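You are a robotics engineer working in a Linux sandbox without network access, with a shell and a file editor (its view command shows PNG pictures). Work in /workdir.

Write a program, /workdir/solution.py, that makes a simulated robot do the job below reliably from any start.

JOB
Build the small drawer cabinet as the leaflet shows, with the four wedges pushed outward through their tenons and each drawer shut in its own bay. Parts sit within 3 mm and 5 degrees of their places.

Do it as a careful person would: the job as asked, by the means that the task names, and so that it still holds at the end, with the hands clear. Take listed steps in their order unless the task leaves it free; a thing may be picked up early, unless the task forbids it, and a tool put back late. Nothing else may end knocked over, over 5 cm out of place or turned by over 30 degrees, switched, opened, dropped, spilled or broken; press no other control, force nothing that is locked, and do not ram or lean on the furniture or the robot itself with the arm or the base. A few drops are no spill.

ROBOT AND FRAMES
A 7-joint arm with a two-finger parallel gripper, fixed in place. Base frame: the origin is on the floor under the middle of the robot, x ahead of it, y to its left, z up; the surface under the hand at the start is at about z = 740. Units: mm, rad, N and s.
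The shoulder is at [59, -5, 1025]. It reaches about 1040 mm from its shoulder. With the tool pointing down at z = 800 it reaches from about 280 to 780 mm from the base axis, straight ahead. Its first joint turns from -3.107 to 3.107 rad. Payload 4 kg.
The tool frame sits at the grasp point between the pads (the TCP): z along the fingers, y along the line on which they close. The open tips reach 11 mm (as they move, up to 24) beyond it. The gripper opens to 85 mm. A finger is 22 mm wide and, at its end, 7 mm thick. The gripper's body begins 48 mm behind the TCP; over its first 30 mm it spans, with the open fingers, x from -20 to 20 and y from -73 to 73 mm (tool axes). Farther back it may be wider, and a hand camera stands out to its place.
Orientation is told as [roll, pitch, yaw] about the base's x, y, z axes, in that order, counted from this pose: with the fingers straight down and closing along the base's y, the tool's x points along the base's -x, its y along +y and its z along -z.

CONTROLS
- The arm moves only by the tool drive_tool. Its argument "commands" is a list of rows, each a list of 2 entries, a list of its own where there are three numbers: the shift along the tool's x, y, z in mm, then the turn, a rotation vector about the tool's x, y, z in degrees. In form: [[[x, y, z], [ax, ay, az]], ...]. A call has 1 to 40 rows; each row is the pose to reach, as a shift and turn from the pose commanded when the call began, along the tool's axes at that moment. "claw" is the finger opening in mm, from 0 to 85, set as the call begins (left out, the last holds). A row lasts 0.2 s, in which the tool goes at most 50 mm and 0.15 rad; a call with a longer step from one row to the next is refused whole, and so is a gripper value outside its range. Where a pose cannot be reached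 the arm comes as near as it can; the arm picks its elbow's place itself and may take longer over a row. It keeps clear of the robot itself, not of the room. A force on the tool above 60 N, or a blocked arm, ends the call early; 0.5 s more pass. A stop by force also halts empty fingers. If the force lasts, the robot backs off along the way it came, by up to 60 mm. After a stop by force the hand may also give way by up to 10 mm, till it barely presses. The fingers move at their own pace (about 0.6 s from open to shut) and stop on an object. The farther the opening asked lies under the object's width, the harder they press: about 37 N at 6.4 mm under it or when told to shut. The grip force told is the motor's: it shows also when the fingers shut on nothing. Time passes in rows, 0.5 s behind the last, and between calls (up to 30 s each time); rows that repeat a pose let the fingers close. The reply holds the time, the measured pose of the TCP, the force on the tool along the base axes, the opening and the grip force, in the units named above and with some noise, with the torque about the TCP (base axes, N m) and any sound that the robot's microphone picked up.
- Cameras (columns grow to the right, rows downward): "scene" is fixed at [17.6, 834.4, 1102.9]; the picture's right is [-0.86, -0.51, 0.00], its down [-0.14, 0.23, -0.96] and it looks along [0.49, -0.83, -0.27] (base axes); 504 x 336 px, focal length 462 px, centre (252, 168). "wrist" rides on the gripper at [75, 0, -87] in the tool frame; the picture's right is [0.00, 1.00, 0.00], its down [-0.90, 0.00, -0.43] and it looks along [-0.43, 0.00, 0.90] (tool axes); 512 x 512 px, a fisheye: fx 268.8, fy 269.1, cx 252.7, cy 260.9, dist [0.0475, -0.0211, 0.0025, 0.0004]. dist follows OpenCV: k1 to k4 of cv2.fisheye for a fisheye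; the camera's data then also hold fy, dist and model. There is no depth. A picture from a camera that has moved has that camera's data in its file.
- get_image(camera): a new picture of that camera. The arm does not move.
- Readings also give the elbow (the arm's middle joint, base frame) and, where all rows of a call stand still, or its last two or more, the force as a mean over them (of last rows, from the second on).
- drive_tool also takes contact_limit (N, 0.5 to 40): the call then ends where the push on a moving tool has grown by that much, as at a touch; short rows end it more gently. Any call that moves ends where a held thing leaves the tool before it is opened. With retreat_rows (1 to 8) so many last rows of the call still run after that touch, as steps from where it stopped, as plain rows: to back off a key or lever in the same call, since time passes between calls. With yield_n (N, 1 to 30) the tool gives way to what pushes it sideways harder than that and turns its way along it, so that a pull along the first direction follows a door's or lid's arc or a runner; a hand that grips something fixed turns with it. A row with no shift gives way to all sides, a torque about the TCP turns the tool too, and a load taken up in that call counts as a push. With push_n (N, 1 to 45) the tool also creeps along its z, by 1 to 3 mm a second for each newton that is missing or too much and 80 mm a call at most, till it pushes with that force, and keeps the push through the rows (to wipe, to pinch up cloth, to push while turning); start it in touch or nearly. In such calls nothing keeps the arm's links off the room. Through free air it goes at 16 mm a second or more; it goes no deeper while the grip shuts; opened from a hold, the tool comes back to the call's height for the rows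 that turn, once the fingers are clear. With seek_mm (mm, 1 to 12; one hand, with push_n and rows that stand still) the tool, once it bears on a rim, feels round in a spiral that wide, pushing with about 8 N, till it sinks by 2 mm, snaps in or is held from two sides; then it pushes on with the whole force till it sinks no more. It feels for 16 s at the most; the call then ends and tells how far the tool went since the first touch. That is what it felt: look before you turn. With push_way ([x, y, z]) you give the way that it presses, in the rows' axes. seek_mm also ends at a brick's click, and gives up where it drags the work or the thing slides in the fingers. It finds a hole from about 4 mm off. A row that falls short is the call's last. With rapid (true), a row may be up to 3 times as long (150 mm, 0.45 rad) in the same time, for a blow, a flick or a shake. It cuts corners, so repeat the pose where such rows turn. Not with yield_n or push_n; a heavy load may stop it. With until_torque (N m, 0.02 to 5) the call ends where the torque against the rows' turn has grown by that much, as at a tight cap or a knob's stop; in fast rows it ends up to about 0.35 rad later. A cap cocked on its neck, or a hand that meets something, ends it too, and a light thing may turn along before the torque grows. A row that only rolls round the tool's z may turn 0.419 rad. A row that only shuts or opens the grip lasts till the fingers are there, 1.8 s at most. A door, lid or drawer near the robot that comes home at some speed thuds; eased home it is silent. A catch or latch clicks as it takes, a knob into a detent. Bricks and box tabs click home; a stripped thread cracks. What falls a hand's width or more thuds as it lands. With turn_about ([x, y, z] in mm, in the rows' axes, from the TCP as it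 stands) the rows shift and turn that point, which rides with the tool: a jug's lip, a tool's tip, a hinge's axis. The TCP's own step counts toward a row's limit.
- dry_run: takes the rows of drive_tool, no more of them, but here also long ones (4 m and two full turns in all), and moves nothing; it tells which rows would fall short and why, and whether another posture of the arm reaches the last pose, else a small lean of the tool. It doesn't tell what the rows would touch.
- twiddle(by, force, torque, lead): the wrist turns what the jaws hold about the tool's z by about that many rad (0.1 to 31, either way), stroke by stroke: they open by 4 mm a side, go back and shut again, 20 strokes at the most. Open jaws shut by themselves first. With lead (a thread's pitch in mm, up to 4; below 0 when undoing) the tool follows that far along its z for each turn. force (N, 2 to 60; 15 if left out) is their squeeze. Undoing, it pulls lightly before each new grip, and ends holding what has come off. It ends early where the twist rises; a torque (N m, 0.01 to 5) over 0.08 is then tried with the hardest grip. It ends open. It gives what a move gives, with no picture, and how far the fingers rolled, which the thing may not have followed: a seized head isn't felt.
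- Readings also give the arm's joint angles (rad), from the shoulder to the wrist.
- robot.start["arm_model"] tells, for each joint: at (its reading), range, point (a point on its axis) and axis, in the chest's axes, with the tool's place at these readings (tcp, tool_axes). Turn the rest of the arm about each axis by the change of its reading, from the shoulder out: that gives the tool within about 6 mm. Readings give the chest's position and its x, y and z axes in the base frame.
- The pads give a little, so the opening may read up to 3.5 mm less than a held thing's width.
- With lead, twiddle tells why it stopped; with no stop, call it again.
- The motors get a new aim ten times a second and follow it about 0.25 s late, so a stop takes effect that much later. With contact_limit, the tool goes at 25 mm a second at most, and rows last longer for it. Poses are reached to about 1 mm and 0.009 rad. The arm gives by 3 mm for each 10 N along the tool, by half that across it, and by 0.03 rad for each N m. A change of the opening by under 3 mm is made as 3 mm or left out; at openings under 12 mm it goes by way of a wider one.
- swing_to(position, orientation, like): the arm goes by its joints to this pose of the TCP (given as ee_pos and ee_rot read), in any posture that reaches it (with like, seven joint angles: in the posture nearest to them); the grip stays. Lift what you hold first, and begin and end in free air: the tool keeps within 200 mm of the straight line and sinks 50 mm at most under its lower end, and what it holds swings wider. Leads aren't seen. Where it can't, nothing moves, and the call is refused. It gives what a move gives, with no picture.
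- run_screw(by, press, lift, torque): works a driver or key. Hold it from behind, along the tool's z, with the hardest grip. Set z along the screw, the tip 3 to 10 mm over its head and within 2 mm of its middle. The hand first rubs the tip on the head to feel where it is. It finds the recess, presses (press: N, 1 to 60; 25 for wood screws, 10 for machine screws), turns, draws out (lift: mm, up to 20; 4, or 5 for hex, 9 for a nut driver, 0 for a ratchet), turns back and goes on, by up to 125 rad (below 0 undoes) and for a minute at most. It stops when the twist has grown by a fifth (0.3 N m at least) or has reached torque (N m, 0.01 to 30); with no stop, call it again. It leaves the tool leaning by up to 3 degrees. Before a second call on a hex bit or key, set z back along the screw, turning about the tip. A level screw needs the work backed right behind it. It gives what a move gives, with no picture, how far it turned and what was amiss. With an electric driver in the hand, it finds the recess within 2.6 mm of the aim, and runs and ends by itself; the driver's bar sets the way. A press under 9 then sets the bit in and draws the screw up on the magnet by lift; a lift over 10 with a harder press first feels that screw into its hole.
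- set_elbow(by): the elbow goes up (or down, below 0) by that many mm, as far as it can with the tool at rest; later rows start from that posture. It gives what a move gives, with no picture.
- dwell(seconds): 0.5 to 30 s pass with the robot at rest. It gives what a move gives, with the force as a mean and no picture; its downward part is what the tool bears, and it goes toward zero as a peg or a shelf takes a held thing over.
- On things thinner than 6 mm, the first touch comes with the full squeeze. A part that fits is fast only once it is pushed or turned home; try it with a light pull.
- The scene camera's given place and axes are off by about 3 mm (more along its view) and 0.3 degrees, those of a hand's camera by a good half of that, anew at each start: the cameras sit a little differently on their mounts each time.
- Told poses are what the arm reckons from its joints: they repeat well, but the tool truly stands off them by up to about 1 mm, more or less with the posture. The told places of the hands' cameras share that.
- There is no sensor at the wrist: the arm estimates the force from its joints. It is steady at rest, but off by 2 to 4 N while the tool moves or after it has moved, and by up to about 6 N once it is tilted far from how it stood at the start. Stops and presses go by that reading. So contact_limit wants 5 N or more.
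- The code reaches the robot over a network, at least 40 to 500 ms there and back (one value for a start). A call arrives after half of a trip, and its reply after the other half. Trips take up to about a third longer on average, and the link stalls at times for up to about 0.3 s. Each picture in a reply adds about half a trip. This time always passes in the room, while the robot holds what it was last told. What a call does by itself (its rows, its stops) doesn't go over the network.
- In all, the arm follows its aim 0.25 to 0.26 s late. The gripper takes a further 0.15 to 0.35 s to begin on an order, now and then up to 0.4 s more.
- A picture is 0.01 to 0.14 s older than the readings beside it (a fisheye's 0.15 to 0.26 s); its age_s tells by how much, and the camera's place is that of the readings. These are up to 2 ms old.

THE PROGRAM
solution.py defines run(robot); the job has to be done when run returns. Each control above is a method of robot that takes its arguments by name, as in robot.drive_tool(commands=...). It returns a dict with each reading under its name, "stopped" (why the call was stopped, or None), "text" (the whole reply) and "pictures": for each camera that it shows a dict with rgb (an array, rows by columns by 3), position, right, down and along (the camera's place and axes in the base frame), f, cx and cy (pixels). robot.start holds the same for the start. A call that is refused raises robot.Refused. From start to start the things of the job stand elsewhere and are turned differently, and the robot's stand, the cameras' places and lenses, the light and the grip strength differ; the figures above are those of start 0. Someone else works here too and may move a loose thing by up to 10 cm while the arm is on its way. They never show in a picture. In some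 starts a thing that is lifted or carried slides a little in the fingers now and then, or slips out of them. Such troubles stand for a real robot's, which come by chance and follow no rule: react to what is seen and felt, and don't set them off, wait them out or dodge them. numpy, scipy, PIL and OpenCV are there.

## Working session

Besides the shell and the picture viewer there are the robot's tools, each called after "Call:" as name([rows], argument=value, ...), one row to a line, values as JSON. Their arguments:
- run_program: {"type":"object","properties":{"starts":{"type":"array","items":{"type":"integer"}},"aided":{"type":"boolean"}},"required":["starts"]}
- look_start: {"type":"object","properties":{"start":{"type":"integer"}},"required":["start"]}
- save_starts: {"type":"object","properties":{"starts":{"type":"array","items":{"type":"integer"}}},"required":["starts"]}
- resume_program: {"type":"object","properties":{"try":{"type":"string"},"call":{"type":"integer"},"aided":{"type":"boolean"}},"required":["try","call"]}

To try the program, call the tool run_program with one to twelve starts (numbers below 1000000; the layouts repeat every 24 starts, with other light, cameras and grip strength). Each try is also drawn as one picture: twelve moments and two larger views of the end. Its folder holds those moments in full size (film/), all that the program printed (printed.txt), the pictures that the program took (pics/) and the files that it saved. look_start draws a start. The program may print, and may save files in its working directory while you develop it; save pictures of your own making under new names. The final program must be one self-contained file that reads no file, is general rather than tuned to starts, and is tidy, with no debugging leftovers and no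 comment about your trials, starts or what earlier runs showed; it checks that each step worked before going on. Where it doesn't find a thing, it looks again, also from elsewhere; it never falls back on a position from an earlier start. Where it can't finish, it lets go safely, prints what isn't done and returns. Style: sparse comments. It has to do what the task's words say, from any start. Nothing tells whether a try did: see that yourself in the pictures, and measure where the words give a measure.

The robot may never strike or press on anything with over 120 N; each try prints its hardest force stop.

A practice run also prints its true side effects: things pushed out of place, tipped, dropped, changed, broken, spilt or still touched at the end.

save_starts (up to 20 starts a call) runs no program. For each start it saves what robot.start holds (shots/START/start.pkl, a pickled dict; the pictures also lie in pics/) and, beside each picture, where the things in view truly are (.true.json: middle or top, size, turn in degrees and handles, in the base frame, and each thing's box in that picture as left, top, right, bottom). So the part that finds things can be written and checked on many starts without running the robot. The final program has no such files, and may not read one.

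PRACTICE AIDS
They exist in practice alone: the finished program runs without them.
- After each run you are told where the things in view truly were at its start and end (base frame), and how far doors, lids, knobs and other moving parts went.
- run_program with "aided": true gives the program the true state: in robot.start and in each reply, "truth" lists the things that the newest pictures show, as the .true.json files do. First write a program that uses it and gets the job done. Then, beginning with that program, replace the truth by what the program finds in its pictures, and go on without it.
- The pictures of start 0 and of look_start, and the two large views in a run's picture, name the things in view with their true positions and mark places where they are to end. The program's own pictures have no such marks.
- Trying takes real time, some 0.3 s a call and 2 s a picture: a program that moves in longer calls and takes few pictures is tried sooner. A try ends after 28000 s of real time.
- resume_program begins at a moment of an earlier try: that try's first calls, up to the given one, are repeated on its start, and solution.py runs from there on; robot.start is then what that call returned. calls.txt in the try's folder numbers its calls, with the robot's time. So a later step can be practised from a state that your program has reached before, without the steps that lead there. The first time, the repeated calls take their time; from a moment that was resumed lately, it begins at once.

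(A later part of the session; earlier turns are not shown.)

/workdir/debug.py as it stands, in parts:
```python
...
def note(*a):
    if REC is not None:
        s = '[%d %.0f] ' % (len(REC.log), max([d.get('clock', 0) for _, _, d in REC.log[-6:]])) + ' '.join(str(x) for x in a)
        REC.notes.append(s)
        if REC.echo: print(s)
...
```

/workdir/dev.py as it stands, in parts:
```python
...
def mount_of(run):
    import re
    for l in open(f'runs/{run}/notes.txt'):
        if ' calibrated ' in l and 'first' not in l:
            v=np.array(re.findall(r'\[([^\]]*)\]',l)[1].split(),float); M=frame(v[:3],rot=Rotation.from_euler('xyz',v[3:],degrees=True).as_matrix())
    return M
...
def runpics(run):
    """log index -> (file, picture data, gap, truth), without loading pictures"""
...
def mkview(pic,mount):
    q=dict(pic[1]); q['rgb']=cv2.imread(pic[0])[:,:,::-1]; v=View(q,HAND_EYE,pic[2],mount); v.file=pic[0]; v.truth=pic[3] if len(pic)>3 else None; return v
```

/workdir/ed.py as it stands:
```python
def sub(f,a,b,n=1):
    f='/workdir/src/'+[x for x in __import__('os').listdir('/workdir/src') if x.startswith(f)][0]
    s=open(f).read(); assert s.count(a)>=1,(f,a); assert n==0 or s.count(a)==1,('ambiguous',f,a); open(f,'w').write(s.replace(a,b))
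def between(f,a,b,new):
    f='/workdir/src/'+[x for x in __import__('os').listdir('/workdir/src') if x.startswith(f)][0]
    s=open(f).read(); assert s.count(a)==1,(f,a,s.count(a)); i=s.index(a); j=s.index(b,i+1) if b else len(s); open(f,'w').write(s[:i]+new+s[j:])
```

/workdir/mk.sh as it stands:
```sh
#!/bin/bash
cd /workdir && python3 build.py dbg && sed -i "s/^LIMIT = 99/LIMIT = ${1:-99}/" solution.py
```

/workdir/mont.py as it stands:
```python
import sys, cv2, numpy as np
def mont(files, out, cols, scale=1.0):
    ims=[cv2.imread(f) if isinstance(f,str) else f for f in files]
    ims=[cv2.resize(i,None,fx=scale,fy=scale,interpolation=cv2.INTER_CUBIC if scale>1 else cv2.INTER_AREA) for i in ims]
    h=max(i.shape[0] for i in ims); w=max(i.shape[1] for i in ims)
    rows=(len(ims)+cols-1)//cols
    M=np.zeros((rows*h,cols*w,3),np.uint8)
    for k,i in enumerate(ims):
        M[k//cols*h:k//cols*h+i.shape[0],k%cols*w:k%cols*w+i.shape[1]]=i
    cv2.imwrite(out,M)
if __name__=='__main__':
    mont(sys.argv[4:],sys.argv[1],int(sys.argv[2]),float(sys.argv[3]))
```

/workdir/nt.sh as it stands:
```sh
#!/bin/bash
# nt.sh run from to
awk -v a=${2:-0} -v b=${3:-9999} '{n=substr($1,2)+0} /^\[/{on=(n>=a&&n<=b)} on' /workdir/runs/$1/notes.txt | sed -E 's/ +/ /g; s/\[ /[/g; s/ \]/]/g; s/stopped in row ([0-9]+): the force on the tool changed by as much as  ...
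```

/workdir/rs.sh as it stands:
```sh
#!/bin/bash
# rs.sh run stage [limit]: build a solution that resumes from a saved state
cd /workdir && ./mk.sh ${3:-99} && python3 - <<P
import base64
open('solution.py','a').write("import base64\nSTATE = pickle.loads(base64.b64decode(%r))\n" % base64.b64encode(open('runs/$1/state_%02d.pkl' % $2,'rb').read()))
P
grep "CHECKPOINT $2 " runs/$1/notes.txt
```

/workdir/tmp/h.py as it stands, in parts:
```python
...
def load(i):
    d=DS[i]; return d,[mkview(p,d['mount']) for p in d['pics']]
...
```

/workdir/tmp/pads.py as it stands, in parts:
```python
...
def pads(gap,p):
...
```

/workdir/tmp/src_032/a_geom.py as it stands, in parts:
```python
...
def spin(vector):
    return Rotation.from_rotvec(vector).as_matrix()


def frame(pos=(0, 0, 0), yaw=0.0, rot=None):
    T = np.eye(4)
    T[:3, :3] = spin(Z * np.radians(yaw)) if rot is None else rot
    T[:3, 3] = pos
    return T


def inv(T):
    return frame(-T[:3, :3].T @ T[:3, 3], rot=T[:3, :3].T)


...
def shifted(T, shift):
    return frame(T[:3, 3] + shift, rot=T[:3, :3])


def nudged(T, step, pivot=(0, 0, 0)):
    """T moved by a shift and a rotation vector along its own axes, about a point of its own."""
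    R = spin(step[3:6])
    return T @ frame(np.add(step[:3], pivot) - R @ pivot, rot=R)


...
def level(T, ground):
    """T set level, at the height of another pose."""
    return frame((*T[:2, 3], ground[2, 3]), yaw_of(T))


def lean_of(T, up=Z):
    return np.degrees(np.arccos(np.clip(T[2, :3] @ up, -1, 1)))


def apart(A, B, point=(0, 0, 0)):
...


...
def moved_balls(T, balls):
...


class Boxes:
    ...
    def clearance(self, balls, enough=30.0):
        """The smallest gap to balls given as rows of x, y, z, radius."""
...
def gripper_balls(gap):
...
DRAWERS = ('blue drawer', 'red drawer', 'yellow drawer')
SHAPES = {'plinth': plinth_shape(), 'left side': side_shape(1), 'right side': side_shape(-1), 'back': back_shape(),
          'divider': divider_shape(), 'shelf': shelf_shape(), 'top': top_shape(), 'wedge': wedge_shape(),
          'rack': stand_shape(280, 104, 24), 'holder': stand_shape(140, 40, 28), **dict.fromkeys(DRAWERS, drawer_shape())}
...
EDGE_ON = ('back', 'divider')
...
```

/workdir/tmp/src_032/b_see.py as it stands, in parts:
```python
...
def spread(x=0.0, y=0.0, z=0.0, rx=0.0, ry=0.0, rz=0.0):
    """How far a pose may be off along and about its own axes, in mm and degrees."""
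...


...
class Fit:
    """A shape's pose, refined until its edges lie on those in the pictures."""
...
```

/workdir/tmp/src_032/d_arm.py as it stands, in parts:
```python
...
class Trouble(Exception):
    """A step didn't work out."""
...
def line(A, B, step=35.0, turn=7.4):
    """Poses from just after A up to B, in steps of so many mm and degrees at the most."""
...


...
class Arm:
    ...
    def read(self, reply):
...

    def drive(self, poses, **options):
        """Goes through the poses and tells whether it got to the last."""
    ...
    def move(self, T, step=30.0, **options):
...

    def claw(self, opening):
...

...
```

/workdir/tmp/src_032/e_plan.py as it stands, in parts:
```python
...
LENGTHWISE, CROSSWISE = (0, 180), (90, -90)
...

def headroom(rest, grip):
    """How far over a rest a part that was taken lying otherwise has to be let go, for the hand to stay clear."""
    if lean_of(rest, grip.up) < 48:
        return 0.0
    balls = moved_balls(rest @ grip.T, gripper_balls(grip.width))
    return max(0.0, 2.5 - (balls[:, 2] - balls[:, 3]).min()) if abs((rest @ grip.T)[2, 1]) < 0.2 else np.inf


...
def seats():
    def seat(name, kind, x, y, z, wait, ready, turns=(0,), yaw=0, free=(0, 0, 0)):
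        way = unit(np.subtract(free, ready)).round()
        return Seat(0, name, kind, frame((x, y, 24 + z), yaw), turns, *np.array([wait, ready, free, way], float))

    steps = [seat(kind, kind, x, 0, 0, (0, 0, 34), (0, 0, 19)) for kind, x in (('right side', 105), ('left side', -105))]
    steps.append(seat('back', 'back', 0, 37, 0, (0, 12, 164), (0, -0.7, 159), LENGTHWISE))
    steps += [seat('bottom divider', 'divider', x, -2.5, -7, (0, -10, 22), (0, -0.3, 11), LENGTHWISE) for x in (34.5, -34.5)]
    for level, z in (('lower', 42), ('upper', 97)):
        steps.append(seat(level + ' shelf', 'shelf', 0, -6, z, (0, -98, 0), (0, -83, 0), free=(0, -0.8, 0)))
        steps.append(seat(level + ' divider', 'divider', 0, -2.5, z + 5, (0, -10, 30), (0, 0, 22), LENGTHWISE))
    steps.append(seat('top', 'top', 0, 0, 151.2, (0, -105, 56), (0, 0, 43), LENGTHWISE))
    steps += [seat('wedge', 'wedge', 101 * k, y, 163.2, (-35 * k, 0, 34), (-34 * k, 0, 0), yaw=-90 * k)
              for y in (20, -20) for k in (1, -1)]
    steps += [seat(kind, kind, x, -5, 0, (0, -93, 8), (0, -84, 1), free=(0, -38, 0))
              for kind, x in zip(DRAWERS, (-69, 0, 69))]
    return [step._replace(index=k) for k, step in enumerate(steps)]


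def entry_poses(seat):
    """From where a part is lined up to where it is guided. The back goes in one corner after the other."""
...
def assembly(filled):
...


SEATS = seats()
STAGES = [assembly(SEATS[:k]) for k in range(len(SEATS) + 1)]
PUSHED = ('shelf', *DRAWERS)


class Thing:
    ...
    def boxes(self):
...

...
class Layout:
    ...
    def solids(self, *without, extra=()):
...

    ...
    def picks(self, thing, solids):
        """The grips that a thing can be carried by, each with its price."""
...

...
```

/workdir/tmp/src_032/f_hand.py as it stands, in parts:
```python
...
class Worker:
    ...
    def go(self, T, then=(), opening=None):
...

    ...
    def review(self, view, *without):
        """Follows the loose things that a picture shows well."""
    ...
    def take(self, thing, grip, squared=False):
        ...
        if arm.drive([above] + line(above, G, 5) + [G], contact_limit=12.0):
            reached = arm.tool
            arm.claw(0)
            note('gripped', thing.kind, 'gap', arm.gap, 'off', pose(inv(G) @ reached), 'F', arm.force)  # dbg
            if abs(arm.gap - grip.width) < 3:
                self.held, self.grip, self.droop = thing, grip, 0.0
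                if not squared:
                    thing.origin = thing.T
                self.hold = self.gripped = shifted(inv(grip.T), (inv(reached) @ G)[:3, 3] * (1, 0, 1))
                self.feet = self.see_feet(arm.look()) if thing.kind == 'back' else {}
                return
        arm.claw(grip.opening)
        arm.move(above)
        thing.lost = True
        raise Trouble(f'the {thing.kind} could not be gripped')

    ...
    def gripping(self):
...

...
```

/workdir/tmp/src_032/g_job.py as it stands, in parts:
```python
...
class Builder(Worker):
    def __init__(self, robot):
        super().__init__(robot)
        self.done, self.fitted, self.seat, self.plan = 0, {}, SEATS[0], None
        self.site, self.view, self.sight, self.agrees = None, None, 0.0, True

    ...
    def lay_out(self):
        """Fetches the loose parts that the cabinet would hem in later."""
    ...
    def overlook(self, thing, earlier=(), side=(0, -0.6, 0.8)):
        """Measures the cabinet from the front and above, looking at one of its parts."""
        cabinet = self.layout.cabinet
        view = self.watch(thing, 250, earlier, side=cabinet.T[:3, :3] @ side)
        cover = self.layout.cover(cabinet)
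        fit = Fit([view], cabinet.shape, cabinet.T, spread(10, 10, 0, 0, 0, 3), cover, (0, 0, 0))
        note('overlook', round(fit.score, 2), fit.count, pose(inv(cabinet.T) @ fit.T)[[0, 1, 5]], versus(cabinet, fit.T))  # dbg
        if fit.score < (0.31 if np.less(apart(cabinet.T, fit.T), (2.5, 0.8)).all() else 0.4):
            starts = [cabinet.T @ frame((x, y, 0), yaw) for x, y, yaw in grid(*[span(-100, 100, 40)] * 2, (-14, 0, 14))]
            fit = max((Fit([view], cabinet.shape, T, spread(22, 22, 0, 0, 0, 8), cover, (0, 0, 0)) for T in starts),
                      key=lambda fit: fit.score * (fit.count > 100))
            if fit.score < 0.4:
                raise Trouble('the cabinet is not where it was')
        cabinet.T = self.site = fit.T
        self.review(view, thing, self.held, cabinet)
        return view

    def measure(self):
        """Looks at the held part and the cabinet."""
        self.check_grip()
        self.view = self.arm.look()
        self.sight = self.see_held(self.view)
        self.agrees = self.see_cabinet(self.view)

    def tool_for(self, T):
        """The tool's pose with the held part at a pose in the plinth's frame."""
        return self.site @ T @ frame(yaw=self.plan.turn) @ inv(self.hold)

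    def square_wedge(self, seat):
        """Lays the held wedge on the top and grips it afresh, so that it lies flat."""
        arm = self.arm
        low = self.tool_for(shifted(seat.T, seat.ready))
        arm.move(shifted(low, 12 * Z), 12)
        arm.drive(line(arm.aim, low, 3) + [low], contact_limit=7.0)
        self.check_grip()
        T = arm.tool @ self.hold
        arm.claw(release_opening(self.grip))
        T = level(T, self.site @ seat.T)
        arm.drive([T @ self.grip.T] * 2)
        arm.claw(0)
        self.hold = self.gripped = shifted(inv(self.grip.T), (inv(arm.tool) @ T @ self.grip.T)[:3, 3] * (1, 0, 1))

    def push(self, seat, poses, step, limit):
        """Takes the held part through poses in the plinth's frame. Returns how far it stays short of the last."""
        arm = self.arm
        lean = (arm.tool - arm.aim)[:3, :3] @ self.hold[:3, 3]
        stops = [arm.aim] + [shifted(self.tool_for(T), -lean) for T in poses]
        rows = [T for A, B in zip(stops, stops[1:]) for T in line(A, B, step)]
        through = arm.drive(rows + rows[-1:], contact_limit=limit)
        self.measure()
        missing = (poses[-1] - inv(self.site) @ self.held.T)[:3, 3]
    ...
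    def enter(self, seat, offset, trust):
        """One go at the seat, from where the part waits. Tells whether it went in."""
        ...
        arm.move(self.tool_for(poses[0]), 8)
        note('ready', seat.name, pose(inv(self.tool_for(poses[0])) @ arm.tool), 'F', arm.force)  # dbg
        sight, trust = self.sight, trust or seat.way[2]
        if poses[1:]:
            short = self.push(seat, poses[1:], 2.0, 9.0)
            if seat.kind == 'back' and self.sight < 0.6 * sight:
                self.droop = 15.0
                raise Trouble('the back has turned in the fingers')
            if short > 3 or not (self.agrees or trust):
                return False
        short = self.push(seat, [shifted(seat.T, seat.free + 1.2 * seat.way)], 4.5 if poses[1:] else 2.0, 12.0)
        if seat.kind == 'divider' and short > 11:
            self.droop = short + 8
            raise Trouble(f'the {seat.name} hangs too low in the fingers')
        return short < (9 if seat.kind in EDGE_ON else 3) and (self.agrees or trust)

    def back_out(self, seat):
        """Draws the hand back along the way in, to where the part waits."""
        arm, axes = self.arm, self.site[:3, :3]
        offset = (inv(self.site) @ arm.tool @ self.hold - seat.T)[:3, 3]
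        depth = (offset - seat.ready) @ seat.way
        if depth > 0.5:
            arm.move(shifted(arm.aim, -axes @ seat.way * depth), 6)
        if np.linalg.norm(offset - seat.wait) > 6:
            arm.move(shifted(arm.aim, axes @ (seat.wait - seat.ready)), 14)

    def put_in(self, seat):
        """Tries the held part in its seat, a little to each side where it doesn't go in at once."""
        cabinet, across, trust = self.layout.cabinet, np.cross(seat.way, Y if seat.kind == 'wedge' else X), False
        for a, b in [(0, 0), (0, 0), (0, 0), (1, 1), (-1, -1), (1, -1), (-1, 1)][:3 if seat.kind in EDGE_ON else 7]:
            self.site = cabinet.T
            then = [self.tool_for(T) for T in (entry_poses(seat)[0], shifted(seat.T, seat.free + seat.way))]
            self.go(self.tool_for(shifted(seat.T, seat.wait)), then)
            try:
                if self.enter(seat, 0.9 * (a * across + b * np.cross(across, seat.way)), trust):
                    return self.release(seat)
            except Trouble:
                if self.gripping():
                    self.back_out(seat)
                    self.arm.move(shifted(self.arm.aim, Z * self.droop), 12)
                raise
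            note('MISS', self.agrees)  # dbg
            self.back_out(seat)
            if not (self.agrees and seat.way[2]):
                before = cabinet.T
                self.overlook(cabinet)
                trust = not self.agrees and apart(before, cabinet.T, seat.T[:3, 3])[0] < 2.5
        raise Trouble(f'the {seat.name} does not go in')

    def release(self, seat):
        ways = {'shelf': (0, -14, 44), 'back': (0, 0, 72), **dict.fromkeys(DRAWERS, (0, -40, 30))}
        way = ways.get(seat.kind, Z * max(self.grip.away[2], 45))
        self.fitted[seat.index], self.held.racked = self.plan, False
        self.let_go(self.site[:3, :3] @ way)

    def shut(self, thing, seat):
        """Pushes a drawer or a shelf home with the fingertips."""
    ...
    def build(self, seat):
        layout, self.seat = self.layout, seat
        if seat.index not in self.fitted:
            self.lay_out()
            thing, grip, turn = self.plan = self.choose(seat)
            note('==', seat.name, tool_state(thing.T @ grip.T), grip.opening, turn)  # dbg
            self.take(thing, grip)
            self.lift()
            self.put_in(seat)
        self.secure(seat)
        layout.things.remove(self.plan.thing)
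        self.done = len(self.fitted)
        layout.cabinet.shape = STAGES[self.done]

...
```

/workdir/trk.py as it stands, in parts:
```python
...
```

```bash
cd /workdir && cat > tmp/lean.py <<'E'
from dev import *
import sys,time
def leans(view, site, done, cover0):
    out=[]
    for seat in SEATS[:min(2,done)]:
        cover=cover0+[(site@T,box) for T,shape in [(frame(),SHAPES['plinth'])]+[(o.T,SHAPES[o.kind]) for o in SEATS[:done] if o is not seat] for box in shape.boxes]
        fits=[Fit([view],SHAPES[seat.kind],site@nudged(seat.T,spread(ry=lean)),spread(1,1,0.5,0.1,1.2,0.2),cover,(0,0,0)) for lean in (0,-3.5,3.5)]
        out.append([(round(float(f.score),2),round(float(np.degrees(np.arcsin((inv(site)@f.T)[0,2]))),1)) for f in fits]+[fits[0].count])
    return out
for run in sys.argv[1:]:
    pics,L=runpics(run); M=mount_of(run); done=0
    for l in open(f'runs/{run}/notes.txt'):
        w=l.split()
        if 'CHECKPOINT' in l: done=int(w[3])
        if len(w)>2 and w[2]=='overlook' and 1<=done<=9 and int(w[0][1:])<262:
            n=int(w[0][1:]); v=mkview(pics[n],M)
            pl=[t for t in v.truth if 'plinth' in t['name']][0]
            site=Fit([v],STAGES[done],frame((*pl['centre'][:2],740),pl['yaw']),spread(3,3,0,0,0,1),[],(0,0,0)).T
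            t=time.time(); print(run,n,done,leans(v,site,done,[]),round(time.time()-t,2))
E
./r tmp/lean.py 032_start12 032_start13 032_start10 032_start2
```

```text
032_start12 95 1 [[(0.78, 0.1), (0.77, -0.1), (0.77, 0.3), 406]] 0.09
032_start12 117 2 [[(0.59, -0.1), (0.48, -0.5), (0.33, 3.4), 411], [(0.26, -0.9), (0.57, -4.0), (0.21, 4.6), 408]] 0.2
032_start12 137 3 [[(0.69, -0.1), (0.27, -2.2), (0.34, 2.9), 310], [(0.36, -0.7), (0.62, -4.0), (0.27, 1.6), 216]] 0.17
032_start12 155 4 [[(0.64, 0.1), (0.26, -2.1), (0.34, 2.4), 282], [(0.67, -3.5), (0.68, -4.1), (0.21, 2.4), 230]] 0.17
032_start12 176 5 [[(0.62, 0.4), (0.26, -2.3), (0.29, 2.4), 307], [(0.26, -0.0), (0.55, -4.1), (0.19, 2.8), 347]] 0.2
032_start12 195 6 [[(0.6, 0.3), (0.39, -2.9), (0.32, 4.3), 126], [(0.27, 0.4), (0.64, -4.3), (0.18, 2.4), 319]] 0.18
032_start12 207 7 [[(0.65, 0.4), (0.28, -2.6), (0.26, 3.2), 285], [(0.01, -0.2), (0.04, -4.1), (0.01, 2.6), 317]] 0.2
032_start12 222 7 [[(0.65, 0.5), (0.29, -2.2), (0.3, 3.7), 292], [(0.31, -1.0), (0.6, -4.3), (0.23, 2.7), 305]] 0.22
032_start12 240 8 [[(0.58, 0.3), (0.38, -2.1), (0.34, 2.7), 106], [(0.29, -1.9), (0.68, -4.3), (0.27, 1.0), 276]] 0.19
032_start13 76 1 [[(0.7, 0.1), (0.69, -0.2), (0.7, 0.3), 317]] 0.09
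032_start13 82 2 [[(0.65, 0.1), (0.33, -2.0), (0.35, 2.9), 401], [(0.65, -0.0), (0.36, -2.9), (0.32, 2.6), 401]] 0.19
032_start13 105 2 [[(0.56, -0.0), (0.24, -2.7), (0.31, 2.4), 410], [(0.61, -0.0), (0.4, -1.3), (0.29, 3.2), 410]] 0.23
032_start13 108 2 [[(0.55, 0.2), (0.25, -2.3), (0.3, 2.9), 408], [(0.55, 0.1), (0.3, -2.8), (0.26, 2.2), 408]] 0.2
032_start13 127 3 [[(0.7, -0.1), (0.27, -2.1), (0.37, 3.6), 250], [(0.72, -0.1), (0.37, -2.0), (0.27, 2.5), 254]] 0.16
032_start13 129 3 [[(0.74, -0.1), (0.73, -0.4), (0.72, 0.3), 184], [(0.72, -0.0), (0.28, -2.0), (0.24, 4.2), 144]] 0.14
032_start13 148 4 [[(0.53, 0.1), (0.27, -2.8), (0.3, 4.3), 287], [(0.61, 0.3), (0.42, -1.4), (0.63, 0.4), 274]] 0.17
032_start13 170 5 [[(0.59, 0.1), (0.27, -2.8), (0.31, 2.8), 346], [(0.63, -0.1), (0.37, -2.9), (0.27, 2.8), 346]] 0.2
032_start13 192 6 [[(0.56, 0.2), (0.3, -3.6), (0.31, 3.4), 304], [(0.64, -0.2), (0.6, -0.6), (0.65, 0.1), 315]] 0.19
032_start13 211 7 [[(0.64, 0.3), (0.3, -2.2), (0.34, 2.9), 310], [(0.04, -1.0), (0.06, -2.6), (0.03, 2.0), 305]] 0.2
032_start13 226 7 [[(0.59, 0.9), (0.22, -3.2), (0.33, 3.5), 312], [(0.61, -0.2), (0.36, -3.1), (0.28, 3.1), 309]] 0.2
032_start13 245 8 [[(0.54, 0.6), (0.36, -2.4), (0.37, 3.7), 57], [(0.63, -0.1), (0.43, -4.2), (0.61, 0.4), 277]] 0.16
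032_start13 248 8 [[(0.43, 0.0), (0.36, -1.7), (0.34, 3.8), 135], [(0.66, -0.2), (0.44, -4.6), (0.53, 0.6), 237]] 0.17
032_start10 77 1 [[(0.73, -0.0), (0.72, -0.3), (0.72, 0.3), 280]] 0.07
032_start10 100 2 [[(0.56, 0.0), (0.26, -3.0), (0.29, 2.6), 398], [(0.56, 0.2), (0.31, -2.9), (0.27, 3.5), 407]] 0.22
032_start10 102 2 [[(0.59, 0.3), (0.25, -2.4), (0.3, 3.0), 407], [(0.59, 0.2), (0.32, -2.9), (0.24, 3.4), 409]] 0.21
032_start10 121 3 [[(0.64, -0.3), (0.31, -2.9), (0.37, 3.6), 260], [(0.69, 0.3), (0.39, -1.9), (0.6, 0.5), 238]] 0.17
032_start10 140 4 [[(0.55, 0.1), (0.28, -2.4), (0.32, 3.1), 278], [(0.64, 0.2), (0.5, -0.8), (0.64, 0.6), 263]] 0.17
032_start10 162 5 [[(0.57, 0.1), (0.25, -2.6), (0.28, 2.7), 336], [(0.58, 0.1), (0.34, -2.7), (0.27, 2.8), 347]] 0.2
032_start10 180 6 [[(0.62, -0.1), (0.29, -3.9), (0.37, 2.4), 72], [(0.73, 0.4), (0.42, -3.9), (0.73, 0.9), 183]] 0.15
032_start10 200 7 [[(0.55, 0.4), (0.29, -2.2), (0.32, 2.8), 305], [(0.61, -0.1), (0.33, -4.0), (0.27, 3.2), 310]] 0.21
032_start10 219 8 [[(0.56, -0.1), (0.34, -2.4), (0.37, 2.4), 182], [(0.7, -0.1), (0.42, -4.2), (0.7, 0.4), 218]] 0.17
032_start10 241 9 [[(0.36, 0.3), (0.26, -1.6), (0.24, 4.0), 253], [(0.42, 0.0), (0.25, -3.9), (0.25, 2.4), 273]] 0.21
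032_start2 94 1 [[(0.69, 0.2), (0.68, 0.0), (0.36, 3.8), 356]] 0.08
032_start2 117 2 [[(0.62, 0.2), (0.26, -2.4), (0.31, 3.9), 409], [(0.6, -0.0), (0.33, -2.3), (0.28, 3.0), 410]] 0.2
032_start2 120 2 [[(0.59, 0.1), (0.22, -2.5), (0.29, 4.1), 408], [(0.55, 0.1), (0.35, -2.1), (0.26, 3.4), 408]] 0.2
032_start2 167 3 [[(0.66, 0.1), (0.29, -2.7), (0.34, 2.9), 341], [(0.58, 0.1), (0.33, -2.5), (0.31, 2.5), 338]] 0.18
032_start2 188 3 [[(0.67, 0.1), (0.43, -1.5), (0.39, 3.4), 223], [(0.75, 0.1), (0.38, -1.5), (0.37, 2.1), 237]] 0.18
032_start2 206 4 [[(0.6, 0.4), (0.29, -2.3), (0.34, 2.4), 206], [(0.59, 0.2), (0.43, -1.3), (0.62, 0.5), 258]] 0.17
032_start2 227 5 [[(0.64, 0.3), (0.26, -2.1), (0.31, 2.9), 346], [(0.62, -0.0), (0.35, -2.7), (0.27, 2.7), 341]] 0.2
032_start2 247 6 [[(0.5, 0.3), (0.36, -2.4), (0.33, 2.6), 180], [(0.67, 0.1), (0.44, -4.3), (0.68, 0.5), 246]] 0.17
```

```bash
cd /workdir && ./r - <<'E'
from ed import *
sub('e', "(0, -105, 56), (0, 0, 43), LENGTHWISE", "(0, -105, 56), (0, 0, 46), LENGTHWISE")
sub('g', "self.site, self.view, self.sight, self.agrees = None, None, 0.0, True",
         "self.site, self.view, self.sight, self.agrees, self.askew = None, None, 0.0, True, []")
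sub('g', '''        self.review(view, thing, self.held, cabinet)
        return view
''', '''        self.review(view, thing, self.held, cabinet)
        self.askew = self.leaning_sides(view) if self.done <= TOP.index and TOP.index not in self.fitted else []
        return view

    def leaning_sides(self, view):
        """The seats and poses of the sides that lean in their mortises."""
        cabinet, built, found = self.layout.cabinet, SEATS[:self.done], []
        for seat in built[:2]:
            rest = Thing('plinth', cabinet.T, assembly(other for other in built if other is not seat))
            cover, limits = self.layout.cover(cabinet) + rest.boxes(), spread(1, 1, 0.5, 0.1, 1.2, 0.2)
            fits = [Fit([view], SHAPES[seat.kind], cabinet.T @ nudged(seat.T, spread(ry=lean)), limits, cover, (0, 0, 0))
                    for lean in (0, -3.5, 3.5)]
            fit = max(fits, key=lambda fit: fit.score)
            if fit.score > 0.48 and fit.count > 100 and lean_of(fit.T) > 1.8:
                note('LEANS', seat.name, fit.score, lean_of(fit.T))  # dbg
                found.append((seat, fit.T))
        return found

    def straighten(self):
        """Sets the sides upright that lean."""
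        arm, layout = self.arm, self.layout
        for seat, T in self.askew:
            side = Thing(seat.kind, layout.cabinet.T @ seat.T)
            for _, grip in sorted(layout.picks(side, layout.solids()), key=lambda pick: pick[0])[:1]:
                leaning, upright = T @ grip.T, side.T @ grip.T
                self.go(shifted(leaning, 45 * Z), [leaning, upright], grip.opening)
                if arm.drive(line(arm.aim, leaning, 5) + [leaning], contact_limit=12.0):
                    arm.claw(0)
                    arm.move(upright, 3)
                    arm.claw(grip.opening)
                arm.move(shifted(arm.aim, 45 * Z), 15)
        if self.askew:
            self.overlook(layout.cabinet)
        if self.askew:
            raise Trouble('a side does not stand upright')
''')
sub('g', '''    def square_wedge(self, seat):''', '''    def slope(self):
        """By how many mm the held part's right end is higher than its middle."""
        return 105 * (inv(self.site) @ self.arm.tool @ self.hold @ frame(yaw=self.plan.turn))[2, 0]

    def square_wedge(self, seat):''')
sub('g', '''            if short > 3 or not (self.agrees or trust):
                return False''', '''            if short > 3 or not (self.agrees or trust) or seat is TOP and abs(self.slope()) > 2.8:
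                return False''')
sub('g', '''        """Draws the hand back along the way in, to where the part waits."""
        arm, axes = self.arm, self.site[:3, :3]
''', '''        """Draws the hand back along the way in, to where the part waits. A top that slopes would jam on the tenons."""
        arm, axes = self.arm, self.site[:3, :3]
        if seat is TOP and abs(self.slope()) > 2.8:
            T = arm.tool @ self.hold
            arm.move(level(T, shifted(T, Z * abs(self.slope()))) @ inv(self.hold), 2)
''')
between('g', "    def put_in(self, seat):", "    def release(self, seat):", '''    def put_in(self, seat):
        """Tries the held part in its seat, a little to each side where it doesn't go in at once."""
        cabinet, across = self.layout.cabinet, np.cross(seat.way, Y if seat.kind == 'wedge' else X)
        trust, bias = False, 0.0
        for a, b in [(0, 0), (0, 0), (0, 0), (1, 1), (-1, -1), (1, -1), (-1, 1)][:3 if seat.kind in EDGE_ON else 7]:
            self.site = cabinet.T
            then = [self.tool_for(T) for T in (entry_poses(seat)[0], shifted(seat.T, seat.free + seat.way))]
            self.go(self.tool_for(shifted(seat.T, seat.wait)), then)
            try:
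                if self.enter(seat, 0.9 * (a * across + (bias or b) * np.cross(across, seat.way)), trust):
                    return self.release(seat)
            except Trouble:
                if self.gripping():
                    self.back_out(seat)
                    self.arm.move(shifted(self.arm.aim, Z * self.droop), 12)
                raise
            note('MISS', self.agrees, self.slope())  # dbg
            if seat is TOP and abs(self.slope()) > 1.5:
                # a side gives way outward only, so the top is caught at the end that it lies away from
                bias = np.clip(bias + 1.2 * np.sign(self.slope()), -2, 2)
            self.back_out(seat)
            if seat is TOP or not (self.agrees and seat.way[2]):
                before = cabinet.T
                self.overlook(cabinet)
                trust = not self.agrees and apart(before, cabinet.T, seat.T[:3, 3])[0] < 2.5
                if self.askew:
                    raise Trouble('a side leans')
        raise Trouble(f'the {seat.name} does not go in')

''')
sub('g', '''            self.lay_out()
            thing, grip, turn''', '''            self.straighten()
            self.lay_out()
            thing, grip, turn''')
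sub('e', "PUSHED = ('shelf', *DRAWERS)\n", "TOP = next(seat for seat in SEATS if seat.kind == 'top')\nPUSHED = ('shelf', *DRAWERS)\n")
E
./rs.sh 032_start12 2; grep CHECKPOINT runs/032_start13/notes.txt | tail -3
```

```text
2741 lines
[95 229] CHECKPOINT 2 calls 94
[192 424] CHECKPOINT 7 calls 191
[226 496] CHECKPOINT 8 calls 225
[248 542] CHECKPOINT 9 calls 247
```

Call:
resume_program(try="032_start12", call=94, aided=true)

```text
start 12: the program ran to its end; ended at 1223 s after 441 calls; force stops 0; side effects: none; picture: runs/033_start12/film.png
truly, at the start (base frame, mm): cabinet plinth middle [488.0, 223.0, 752.0], turned -42.0 degrees; left cabinet side middle [242.0, 570.0, 850.0], turned -45.0 degrees; right cabinet side middle [277.0, 535.0, 850.0], turned -45.0 degrees; white back panel middle [585.0, 330.0, 822.0], turned -45.0 degrees; brown divider middle [314.0, 498.0, 775.0], turned -45.0 degrees; brown divider middle [345.0, 467.0, 775.0], turned -45.0 degrees; brown divider middle [376.0, 436.0, 775.0], turned -45.0 degrees; brown divider middle [407.0, 405.0, 775.0], turned -45.0 degrees; lipped shelf middle [635.0, -46.0, 751.0], turned -52.0 degrees; lipped shelf middle [732.0, 29.0, 751.0], turned -42.0 degrees; crested top board middle [775.0, 167.0, 769.0], turned -48.0 degrees; dark wedge middle [574.0, 590.0, 748.0], turned 169.0 degrees; dark wedge middle [423.0, 148.0, 748.0], turned -59.0 degrees; dark wedge middle [511.0, 56.0, 748.0], turned -140.0 degrees; blue drawer middle [285.0, 713.0, 760.0], turned 147.0 degrees; red drawer middle [210.0, 398.0, 760.0], turned 71.0 degrees
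truly, at the end (base frame, mm): cabinet plinth middle [486.0, 223.0, 752.0], turned -15.0 degrees; left cabinet side middle [384.0, 249.0, 850.0], turned -15.0 degrees; right cabinet side middle [588.0, 197.0, 850.0], turned -14.0 degrees; white back panel middle [495.0, 260.0, 840.0], turned -15.0 degrees; crested top board middle [485.0, 223.0, 945.0], turned 165.0 degrees; dark wedge middle [382.0, 229.0, 936.0], turned 165.0 degrees; dark wedge middle [590.0, 216.0, 936.0], turned -14.0 degrees; dark wedge middle [392.0, 267.0, 936.0], turned 165.0 degrees; dark wedge middle [579.0, 178.0, 936.0], turned -14.0 degrees
```

```bash
cd /workdir && grep -E "LEANS|MISS|TROUBLE|REDO|SLID|FAILED" runs/033_start12/notes.txt | cut -c1-200; ./r fin.py runs/033_start12; ./r trk.py 033_start12 side 0 200
```

```text
[63 362] REDO
[331 944] MISS False -0.30274041274267827
033_start12 17 right si:0,1,-0 left sid:-0,-1,-0 back:-1,1,0 wedge:1,0,1 wedge:-1,-2,1 wedge:-1,-1,1 | unseen [16]
0 start 229 [331. 119. 944.] [ 0.    0.7  -1.96] 0.0 [([386, 249, 850], -15, 0), ([589, 195, 850], -15, 0)]
15 drive_tool 259 [ 468.  265. 1023.] [ 0.   -0.26 -0.26] 5.9 [([383, 250, 851], -15, 2), ([589, 195, 850], -15, 0)]
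17 drive_tool 266 [467. 266. 886.] [ 0.   -0.27 -0.26] 5.9 [([378, 251, 851], -14, 4), ([587, 197, 851], -15, 0)]
19 drive_tool 268 [468. 266. 884.] [ 0.   -0.26 -0.26] 14.0 [([383, 250, 851], -14, 0), ([587, 197, 850], -15, 0)]
73 drive_tool 383 [445. 202. 813.] [-0.    0.47 -1.82] 9.0 [([386, 258, 854], -14, 5), ([590, 205, 854], -15, 5)]
76 drive_tool 387 [444. 201. 803.] [ 0.    0.48 -1.82] 9.0 [([386, 256, 853], -15, 4), ([589, 203, 853], -15, 4)]
78 drive_tool 389 [444. 201. 803.] [ 0.    0.48 -1.82] 16.8 [([384, 250, 850], -15, 0), ([588, 196, 850], -15, 0)]
```

```bash
cd /workdir && W=190 ./nt.sh 033_start12 44 84; ./r trk.py 033_start12 divider 40 90 "(470,220,790,70)"; ./r trk.py 033_start12 plinth 0 90
```

```text
[45 320] follow divider 0.64 56 [-0.76 -1.03 -0.04 0.07 -0.05 -0.03] err [-0.9 -1.6 -0.5] -0 t0
[45 320] == bottom divider [394.54 453.83 794.81 -2.36 0.47] 22 180
[47 327] follow divider 0.62 56 [-0.09 0.17 -0.02 -0.01 -0 0.14] err [-0.8 -1.4 -0.6] 0 t0
[47 327] follow red drawer 0.85 257 [0.72 -0.76 0 0 0 0.06] err [1.5 -0.8 0.] -0 t0
[47 327] follow yellow drawer 0.8 218 [1.09 0.45 0 0 0 -0.03] 
[49 331] gripped divider gap 9.0 off [0.13 -0.01 -0.06 -0.15 0.05 0.17] F [-0.2 -1.1 0.9]
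[52 343] held divider 0.36 0.35 56 [-0.02 0.61 0 -0 0 -0.02] [-0.02 0.71 0 -0 0 -0.02] err [0.7 -0.1 -0.5] -0 t0 nominal err [0.8 0.5 -0.5] -0 t0
[52 343] cabinet 0.58 0.58 397 [-0.45 0.82 -0.26 0.04] [-0.45 0.84 0.05] err [-0.4 0 -0.3] 1 t0
[54 345] held divider 0.32 0.31 52 [-0.01 -0.21 -0 -0 -0 -0.02] [-0.01 -0.29 -0 -0 -0 -0.02] err [0.7 1.1 -0.5] -0 t0 nominal err [0.6 0.9 -0.5] -0 t0
[54 345] cabinet 0.57 0.57 353 [-0.18 0.43 0.05 0.06] [-0.19 0.43 0.06] err [-0.2 -0.4 0.] 1 t0
[55 347] ready bottom divider [0.37 -0.22 -0.28 -0.07 -0.07 -0.08] F [1 -0.2 -0.3]
[56 349] stop touch row 7 off 7.2 0.1 [1.2 -1 -0.7] [0.11 0.6 -0.11 2.15 -1.12 0.4 2.18]
[57 349] held divider 0.29 0.29 56 [-0.03 -0.63 0 -0 0 -0.] [-0.02 -0.72 0 -0 -0 0.] err [1 1.7 0.4] -0 t2 nominal err [0.8 1.1 0.4] -0 t2
[57 349] cabinet 0.57 0.57 344 [0.03 0.33 -0.03 0.03] [0.03 0.34 0.03] err [-0.1 -0.6 -0.] 1 t0
[57 349] pushed False F [1.2 -1 -0.7] missing [-0.11 -0.04 -7.11] lean [0.05 -0.07 -0.03] err [1 1.7 0.4] -0 t2
[61 356] overlook 0.65 938 [-0.53 -0.03 -0.02] err [-0.7 -0.8 0.] 0 t0
[61 356] seated bottom divider 0.47 0.84 136 [0.56 0.47 0.11 0.6 -0.07 -0.66] [0.28 3.76 1.73 6.88 -0.38 -0.11] err [0.3 0.5 -3.5] 0 t7
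[63 362] overlook 0.63 619 [0.02 0.38 0.01] err [-0.6 -0.4 0.] 0 t0
[63 362] follow wedge 0.76 84 [0.13 0.12 0 0 0 -0.2] err [-0.2 -0.2 0.] 0 t0
[63 362] follow wedge 0.74 84 [0.15 0.88 0 0 0 0.6] err [-0.1 -0.3 0.] -0 t0
[63 362] seated bottom divider 0.4 0.69 108 [0.61 0.4 0.11 0.32 0.08 -0.48] [-0.27 4.95 2.4 7.96 0.54 -0.48] err [0.4 0.8 -3.5] 0 t7
[63 362] REDO
[64 365] elbow 21 1 [0.75 0.66 0.73 1.42 -0.61 1.54 -0.46] [0.46 0.59 0.22 1.4 -0.37 1.43 -0.68] [-0.14 0.1 -0.42 0.08 -0.04 0.03]
[66 370] follow divider 0.43 52 [-0.36 0.18 -0.04 0 -0 0.27] err [0.4 -1 -1.3] 0 t7
[68 374] gripped divider gap 9.0 off [0.17 -0.78 -0.13 0.2 -0.13 0.16] F [0.4 0.1 -0.2]
[71 379] elbow 19 9 [-0.27 0.63 -0.58 2.15 -0.37 0.25 1.48] [-0.15 0.59 -0.41 2.16 -0.73 0.3 1.82] [0.44 -0.2 -0.11 -0.21 -0.19 -0.04]
[73 381] held divider 0.34 0.35 56 [0.01 0.12 -0 0 0 0.03] [0.01 0.32 -0 0 0 0.03] err [-1 -4.7 -1.1] 0 t7 nominal err [-0.9 -4.6 -1.1] 0 t7
[73 381] cabinet 0.59 0.59 395 [-0.01 0.05 -0.31 0.] [-0.01 0.05 0.] err [-0.6 -0.3 -0.3] 0 t0
[75 383] held divider 0.33 0.35 56 [0.06 -0.93 -0 0 0 0.03] [0.07 -1.07 -0 0 0 0.04] err [-0.7 -3.5 -1.3] -0 t7 nominal err [-0.8 -4.4 -1.3] -0 t7
[75 383] cabinet 0.36 0.37 362 [-0.74 0.55 -0.19 0.08] [-1.19 1.21 -0.09] err [-1.2 0.3 -0.2] 1 t0
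[76 385] ready bottom divider [0.69 0.48 -0.3 0.09 -0.01 0.05] F [1.2 -1.6 -0.4]
[78 387] held divider 0.29 0.29 56 [0.02 0.31 -0 0 0 0.03] [0.02 0.35 -0 0 0 0.03] err [-1.5 -5.2 -1.2] 1 t6 nominal err [-1.5 -4.9 -1.2] 1 t6
[78 387] cabinet 0.3 0.37 351 [0.04 0.21 -0.11 0.01] [-1.43 1.3 -0.55] err [-0.5 -0.2 -0.1] 1 t0
[78 387] pushed True F [0.7 -4.8 4.7] missing [0.45 2.21 -2.63] lean [-0.08 0.01 -0.01] err [-1.5 -5.2 -1.2] 1 t6
[82 394] overlook 0.67 899 [-0.22 -0.03 -0.03] err [-0.8 -0.4 0.] 0 t0
[82 394] seated bottom divider 0.8 0.83 136 [-0.24 -0.09 -0.31 0.24 -0.32 0.27] [0.05 0.5 -0.57 1.15 -0.55 0.66] err [-0.8 -0.1 0.5] -1 t0
[82 394] CHECKPOINT 5 calls 81
[84 398] follow shelf 0.68 261 [-0.84 -0.43 0 0 0 0.17] err [-0.1 -1 0.5] 0 t0
[84 398] follow wedge 0.77 84 [-1.46 -0.26 0 0 0 0.64] err [1 -1.3 0.] 1 t0
[84 398] inspect shelf 0.68 0.31 err [-0.1 -1 0.5] 0 t0
[84 398] == lower shelf [599.13 -59.68 774.95 -0.91 0.] 20 0
40 drive_tool 312 [512. 185. 846.] [-0.    0.47 -1.82] 16.8 [([518, 212, 781], 166, 0)]
50 drive_tool 343 [443. 191. 824.] [ 0.    0.47 -1.82] 9.0 [([449, 217, 804], 166, 0), ([518, 212, 781], 166, 0)]
52 drive_tool 345 [445. 203. 813.] [ 0.    0.47 -1.82] 9.0 [([451, 228, 793], 166, 0), ([518, 212, 781], 166, 0)]
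55 drive_tool 349 [445. 202. 808.] [ 0.    0.47 -1.82] 9.0 [([451, 227, 787], 166, 2), ([518, 212, 781], 166, 0)]
57 drive_tool 351 [445. 202. 808.] [ 0.    0.47 -1.82] 16.8 [([451, 228, 785], 165, 7), ([518, 212, 781], 166, 0)]
68 drive_tool 376 [444. 197. 813.] [ 0.    0.47 -1.83] 9.0 [([452, 227, 793], 165, 7), ([518, 212, 781], 166, 0)]
69 drive_tool 378 [441. 188. 824.] [ 0.    0.47 -1.83] 9.0 [([449, 218, 804], 165, 7), ([518, 212, 781], 166, 0)]
71 drive_tool 381 [442. 193. 824.] [ 0.    0.47 -1.83] 9.0 [([450, 223, 804], 165, 7), ([518, 212, 781], 166, 0)]
73 drive_tool 383 [445. 202. 813.] [-0.    0.47 -1.82] 9.0 [([452, 233, 794], 166, 7), ([518, 212, 781], 166, 0)]
76 drive_tool 387 [444. 201. 803.] [ 0.    0.48 -1.82] 9.0 [([452, 232, 784], 165, 6), ([518, 212, 781], 166, 0)]
78 drive_tool 389 [444. 201. 803.] [ 0.    0.48 -1.82] 16.8 [([452, 229, 781], 166, 0), ([518, 212, 781], 166, 0)]
0 start 229 [331. 119. 944.] [ 0.    0.7  -1.96] 0.0 [([488, 223, 752], -15, 0)]
17 drive_tool 266 [467. 266. 886.] [ 0.   -0.27 -0.26] 5.9 [([486, 223, 752], -14, 0)]
```

```bash
cd /workdir && cat > tmp/dv.py <<'E'
import re,sys,numpy as np,pickle
for r in sys.argv[1:]:
    L=open(r+'/notes.txt').read().splitlines(); h=c=None; out=[]
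    log=pickle.load(open(r+'/log.pkl','rb'))
    yaws=[t['yaw'] for n,k,d in log[60:120] for t in d.get('truth',[]) if 'plinth' in t['name']]
    a=np.radians(yaws[-1]); R=np.array([[np.cos(a),np.sin(a)],[-np.sin(a),np.cos(a)]])
    for l in L:
        m=re.findall(r'err \[([^\]]*)\]',l); w=l.split()
        if len(w)<3: continue
        if w[2]=='==': tilt=np.degrees(float(l.split(']')[1].split()[-1]))
        if w[2]=='held' and m: h=np.array(m[0].split(),float); hn=np.array(m[1].split(),float)
        if w[2]=='cabinet' and m and int(w[5])>=60: c=np.array(m[0].split(),float)
        if w[2]=='ready' and 'divider' in l:
            out.append(f"{w[3][0]}{tilt:.0f}: {(R@(c-h)[:2])[1]:.1f} (nom {(R@(c-hn)[:2])[1]:.1f})")
        if w[2]=='REDO': out.append('REDO')
    print(r[-7:],'  '.join(out))
E
./r tmp/dv.py runs/032_* runs/033_*; sed -n '/^class Planner/,/^class Arm/p' src/d_arm.py | grep -n "then" 
```

```text
start10 b27: 0.2 (nom 0.1)  b27: -1.1 (nom -0.7)  l-15: -0.0 (nom 1.2)  u0: -0.0 (nom -0.2)
start11 b27: 1.2 (nom 0.6)  b27: 1.4 (nom 1.0)  l-0: -0.0 (nom -0.1)  u0: -0.1 (nom -0.0)
start12 b27: -0.2 (nom -0.9)  b27: -1.3 (nom -1.6)  l0: -0.3 (nom -0.3)  u0: 1.1 (nom 0.5)
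start13 b28: 1.8 (nom 1.5)  b27: 1.6 (nom 1.2)  l0: 1.1 (nom 1.1)  u0: 1.2 (nom 1.3)
start14 b27: 0.8 (nom 1.0)  b27: 1.6 (nom 1.6)  l-0: 1.9 (nom 1.9)  u0: 1.3 (nom 1.1)
start17 b27: 1.8 (nom 1.4)  b27: 0.8 (nom -0.1)  l-0: 1.0 (nom 1.0)  u0: 1.6 (nom 1.3)
start19 b27: 1.3 (nom 0.7)  b27: 0.7 (nom 0.6)  l0: 1.5 (nom 1.5)  u0: 1.9 (nom 1.3)
_start2 b27: 0.1 (nom 0.2)  b27: 1.2 (nom 0.5)  b27: 2.0 (nom 2.2)  l-0: 1.6 (nom 1.6)  u0: 0.9 (nom 0.8)
start21 b27: 0.1 (nom 0.5)  b27: 0.2 (nom 0.1)  l-0: -1.8 (nom -1.6)  u0: 0.5 (nom 0.2)
start23 b27: 0.4 (nom 0.2)  b27: 0.4 (nom 1.0)  l0: 1.3 (nom 1.4)  u0: 2.9 (nom 1.7)
start12 b27: -0.1 (nom -0.1)  b27: -1.7 (nom -1.5)  REDO  b27: 3.5 (nom 4.4)  l0: 2.0 (nom 2.0)  u0: 1.8 (nom 1.9)
62:    def route(self, q, A, B, then=(), easy=False):
63:        """Poses from A to B, from where the arm can go on through the poses then. Without q, joints don't count."""
82:        after = [T for P, Q in zip([B, *then], then) for T in line(P, Q)]
```

```bash
cd /workdir && ./r - <<'E'
from ed import *
sub('e', "(0, -10, 22), (0, -0.3, 11), LENGTHWISE", "(0, -10, 22), (0, 0, 11), LENGTHWISE")
sub('f', '''                self.hold = self.gripped = shifted(inv(grip.T), (inv(reached) @ G)[:3, 3] * (1, 0, 1))
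''', '''                self.hold = self.gripped = pinched(grip, reached, thing.T if squared else T)
''')
sub('e', '''def headroom(rest, grip):''', '''def pinched(grip, tool, T):
    """A part's pose in the tool's frame once the fingers have shut on it, which squares it to their pads."""
    off = inv(tool) @ T @ grip.T
    return frame(off[:3, 3] * (1, 0, 1), rot=spin(Rotation.from_matrix(off[:3, :3]).as_rotvec() * Y)) @ inv(grip.T)


def headroom(rest, grip):''')
E
grep -n "shifted(inv(self.grip.T)\|shifted(inv(grip.T)" src/*.py
```

```text
src/g_job.py:191:        self.hold = self.gripped = shifted(inv(self.grip.T), (inv(arm.tool) @ T @ self.grip.T)[:3, 3] * (1, 0, 1))
```

```bash
cd /workdir && ./r - <<'E'
from ed import *
sub('f', "pinched(grip, reached, thing.T if squared else T)", "pinched(grip, reached, thing.T)")
sub('g', "shifted(inv(self.grip.T), (inv(arm.tool) @ T @ self.grip.T)[:3, 3] * (1, 0, 1))", "pinched(self.grip, arm.tool, T)")
sub('g', '''            self.go(self.tool_for(shifted(seat.T, seat.wait)), then)
''', '''            hand = np.vstack([moved_balls(T, gripper_balls(self.grip.width)) for T in then])
            note('room', self.layout.solids(self.held).clearance(hand))  # dbg
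            if self.layout.solids(self.held).clearance(hand) < -3:
                raise Trouble(f'the {seat.name} lies too crooked in the fingers')
            self.go(self.tool_for(shifted(seat.T, seat.wait)), then)
''')
E
sed -n '/def take/,/def lift/p' src/f_hand.py | head -22; ./rs.sh 032_start13 9
```

```text
    def take(self, thing, grip, squared=False):
        """Grips a thing. With squared, the fingers stand as if it were level."""
        def poses():
            T = level(thing.T, thing.T) if squared else thing.T
            return T, hand_at(T, grip, grip.away), T @ grip.T

        arm, (planned, above, G) = self.arm, poses()
        self.go(above, [G], grip.opening)
        view = arm.look()
        there = self.follow(thing, [view], 4.0)
        if not there or apart(planned, thing.T)[0] > 5:
            thing.lost = not there and self.layout.fallen(thing)
            raise Trouble(f'the {thing.kind} has moved')
        self.review(view, thing)
        if any(other.unsure for other in self.layout.things):
            raise Trouble('something has been moved')
        T, above, G = poses()
        if self.layout.pick_price(T, grip, self.layout.solids(thing), -0.5) == np.inf:
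            raise Trouble(f'something is in the way of the {thing.kind}')
        if arm.drive([above] + line(above, G, 5) + [G], contact_limit=12.0):
            reached = arm.tool
            arm.claw(0)
2751 lines
[248 542] CHECKPOINT 9 calls 247
```

Call:
resume_program(try="032_start13", call=247, aided=true)

```text
start 13: the program ran to its end; ended at 1124 s after 277 calls; force stops 0; side effects: none; picture: runs/034_start13/film.png
truly, at the start (base frame, mm): cabinet plinth middle [518.0, 311.0, 752.0], turned -51.0 degrees; left cabinet side middle [242.0, 641.0, 850.0], turned -45.0 degrees; right cabinet side middle [277.0, 605.0, 850.0], turned -45.0 degrees; white back panel middle [585.0, 401.0, 822.0], turned -45.0 degrees; brown divider middle [314.0, 569.0, 775.0], turned -45.0 degrees; brown divider middle [345.0, 537.0, 775.0], turned -45.0 degrees; brown divider middle [376.0, 506.0, 775.0], turned -45.0 degrees; brown divider middle [407.0, 475.0, 775.0], turned -45.0 degrees; lipped shelf middle [634.0, 45.0, 751.0], turned -43.0 degrees; lipped shelf middle [701.0, 123.0, 751.0], turned -45.0 degrees; crested top board middle [802.0, 186.0, 769.0], turned -47.0 degrees; dark wedge middle [339.0, 340.0, 748.0], turned -95.0 degrees; dark wedge middle [287.0, 373.0, 748.0], turned 104.0 degrees; dark wedge middle [425.0, 243.0, 748.0], turned 142.0 degrees; blue drawer middle [251.0, 452.0, 760.0], turned 135.0 degrees; red drawer middle [101.0, 631.0, 760.0], turned 126.0 degrees
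truly, at the end (base frame, mm): cabinet plinth middle [522.0, 315.0, 752.0], turned -23.0 degrees; left cabinet side middle [425.0, 356.0, 850.0], turned -23.0 degrees; right cabinet side middle [620.0, 275.0, 850.0], turned -23.0 degrees; lipped shelf middle [521.0, 310.0, 872.0], turned -23.0 degrees; lipped shelf middle [520.0, 311.0, 817.0], turned -23.0 degrees; crested top board middle [523.0, 316.0, 945.0], turned -23.0 degrees; dark wedge middle [435.0, 374.0, 936.0], turned 157.0 degrees; dark wedge middle [610.0, 258.0, 936.0], turned -23.0 degrees; dark wedge middle [420.0, 337.0, 936.0], turned 157.0 degrees; dark wedge middle [625.0, 295.0, 936.0], turned -23.0 degrees; blue drawer middle [455.0, 331.0, 784.0], turned -23.0 degrees; red drawer middle [519.0, 304.0, 784.0], turned -23.0 degrees; yellow drawer middle [582.0, 277.0, 784.0], turned -23.0 degrees
```

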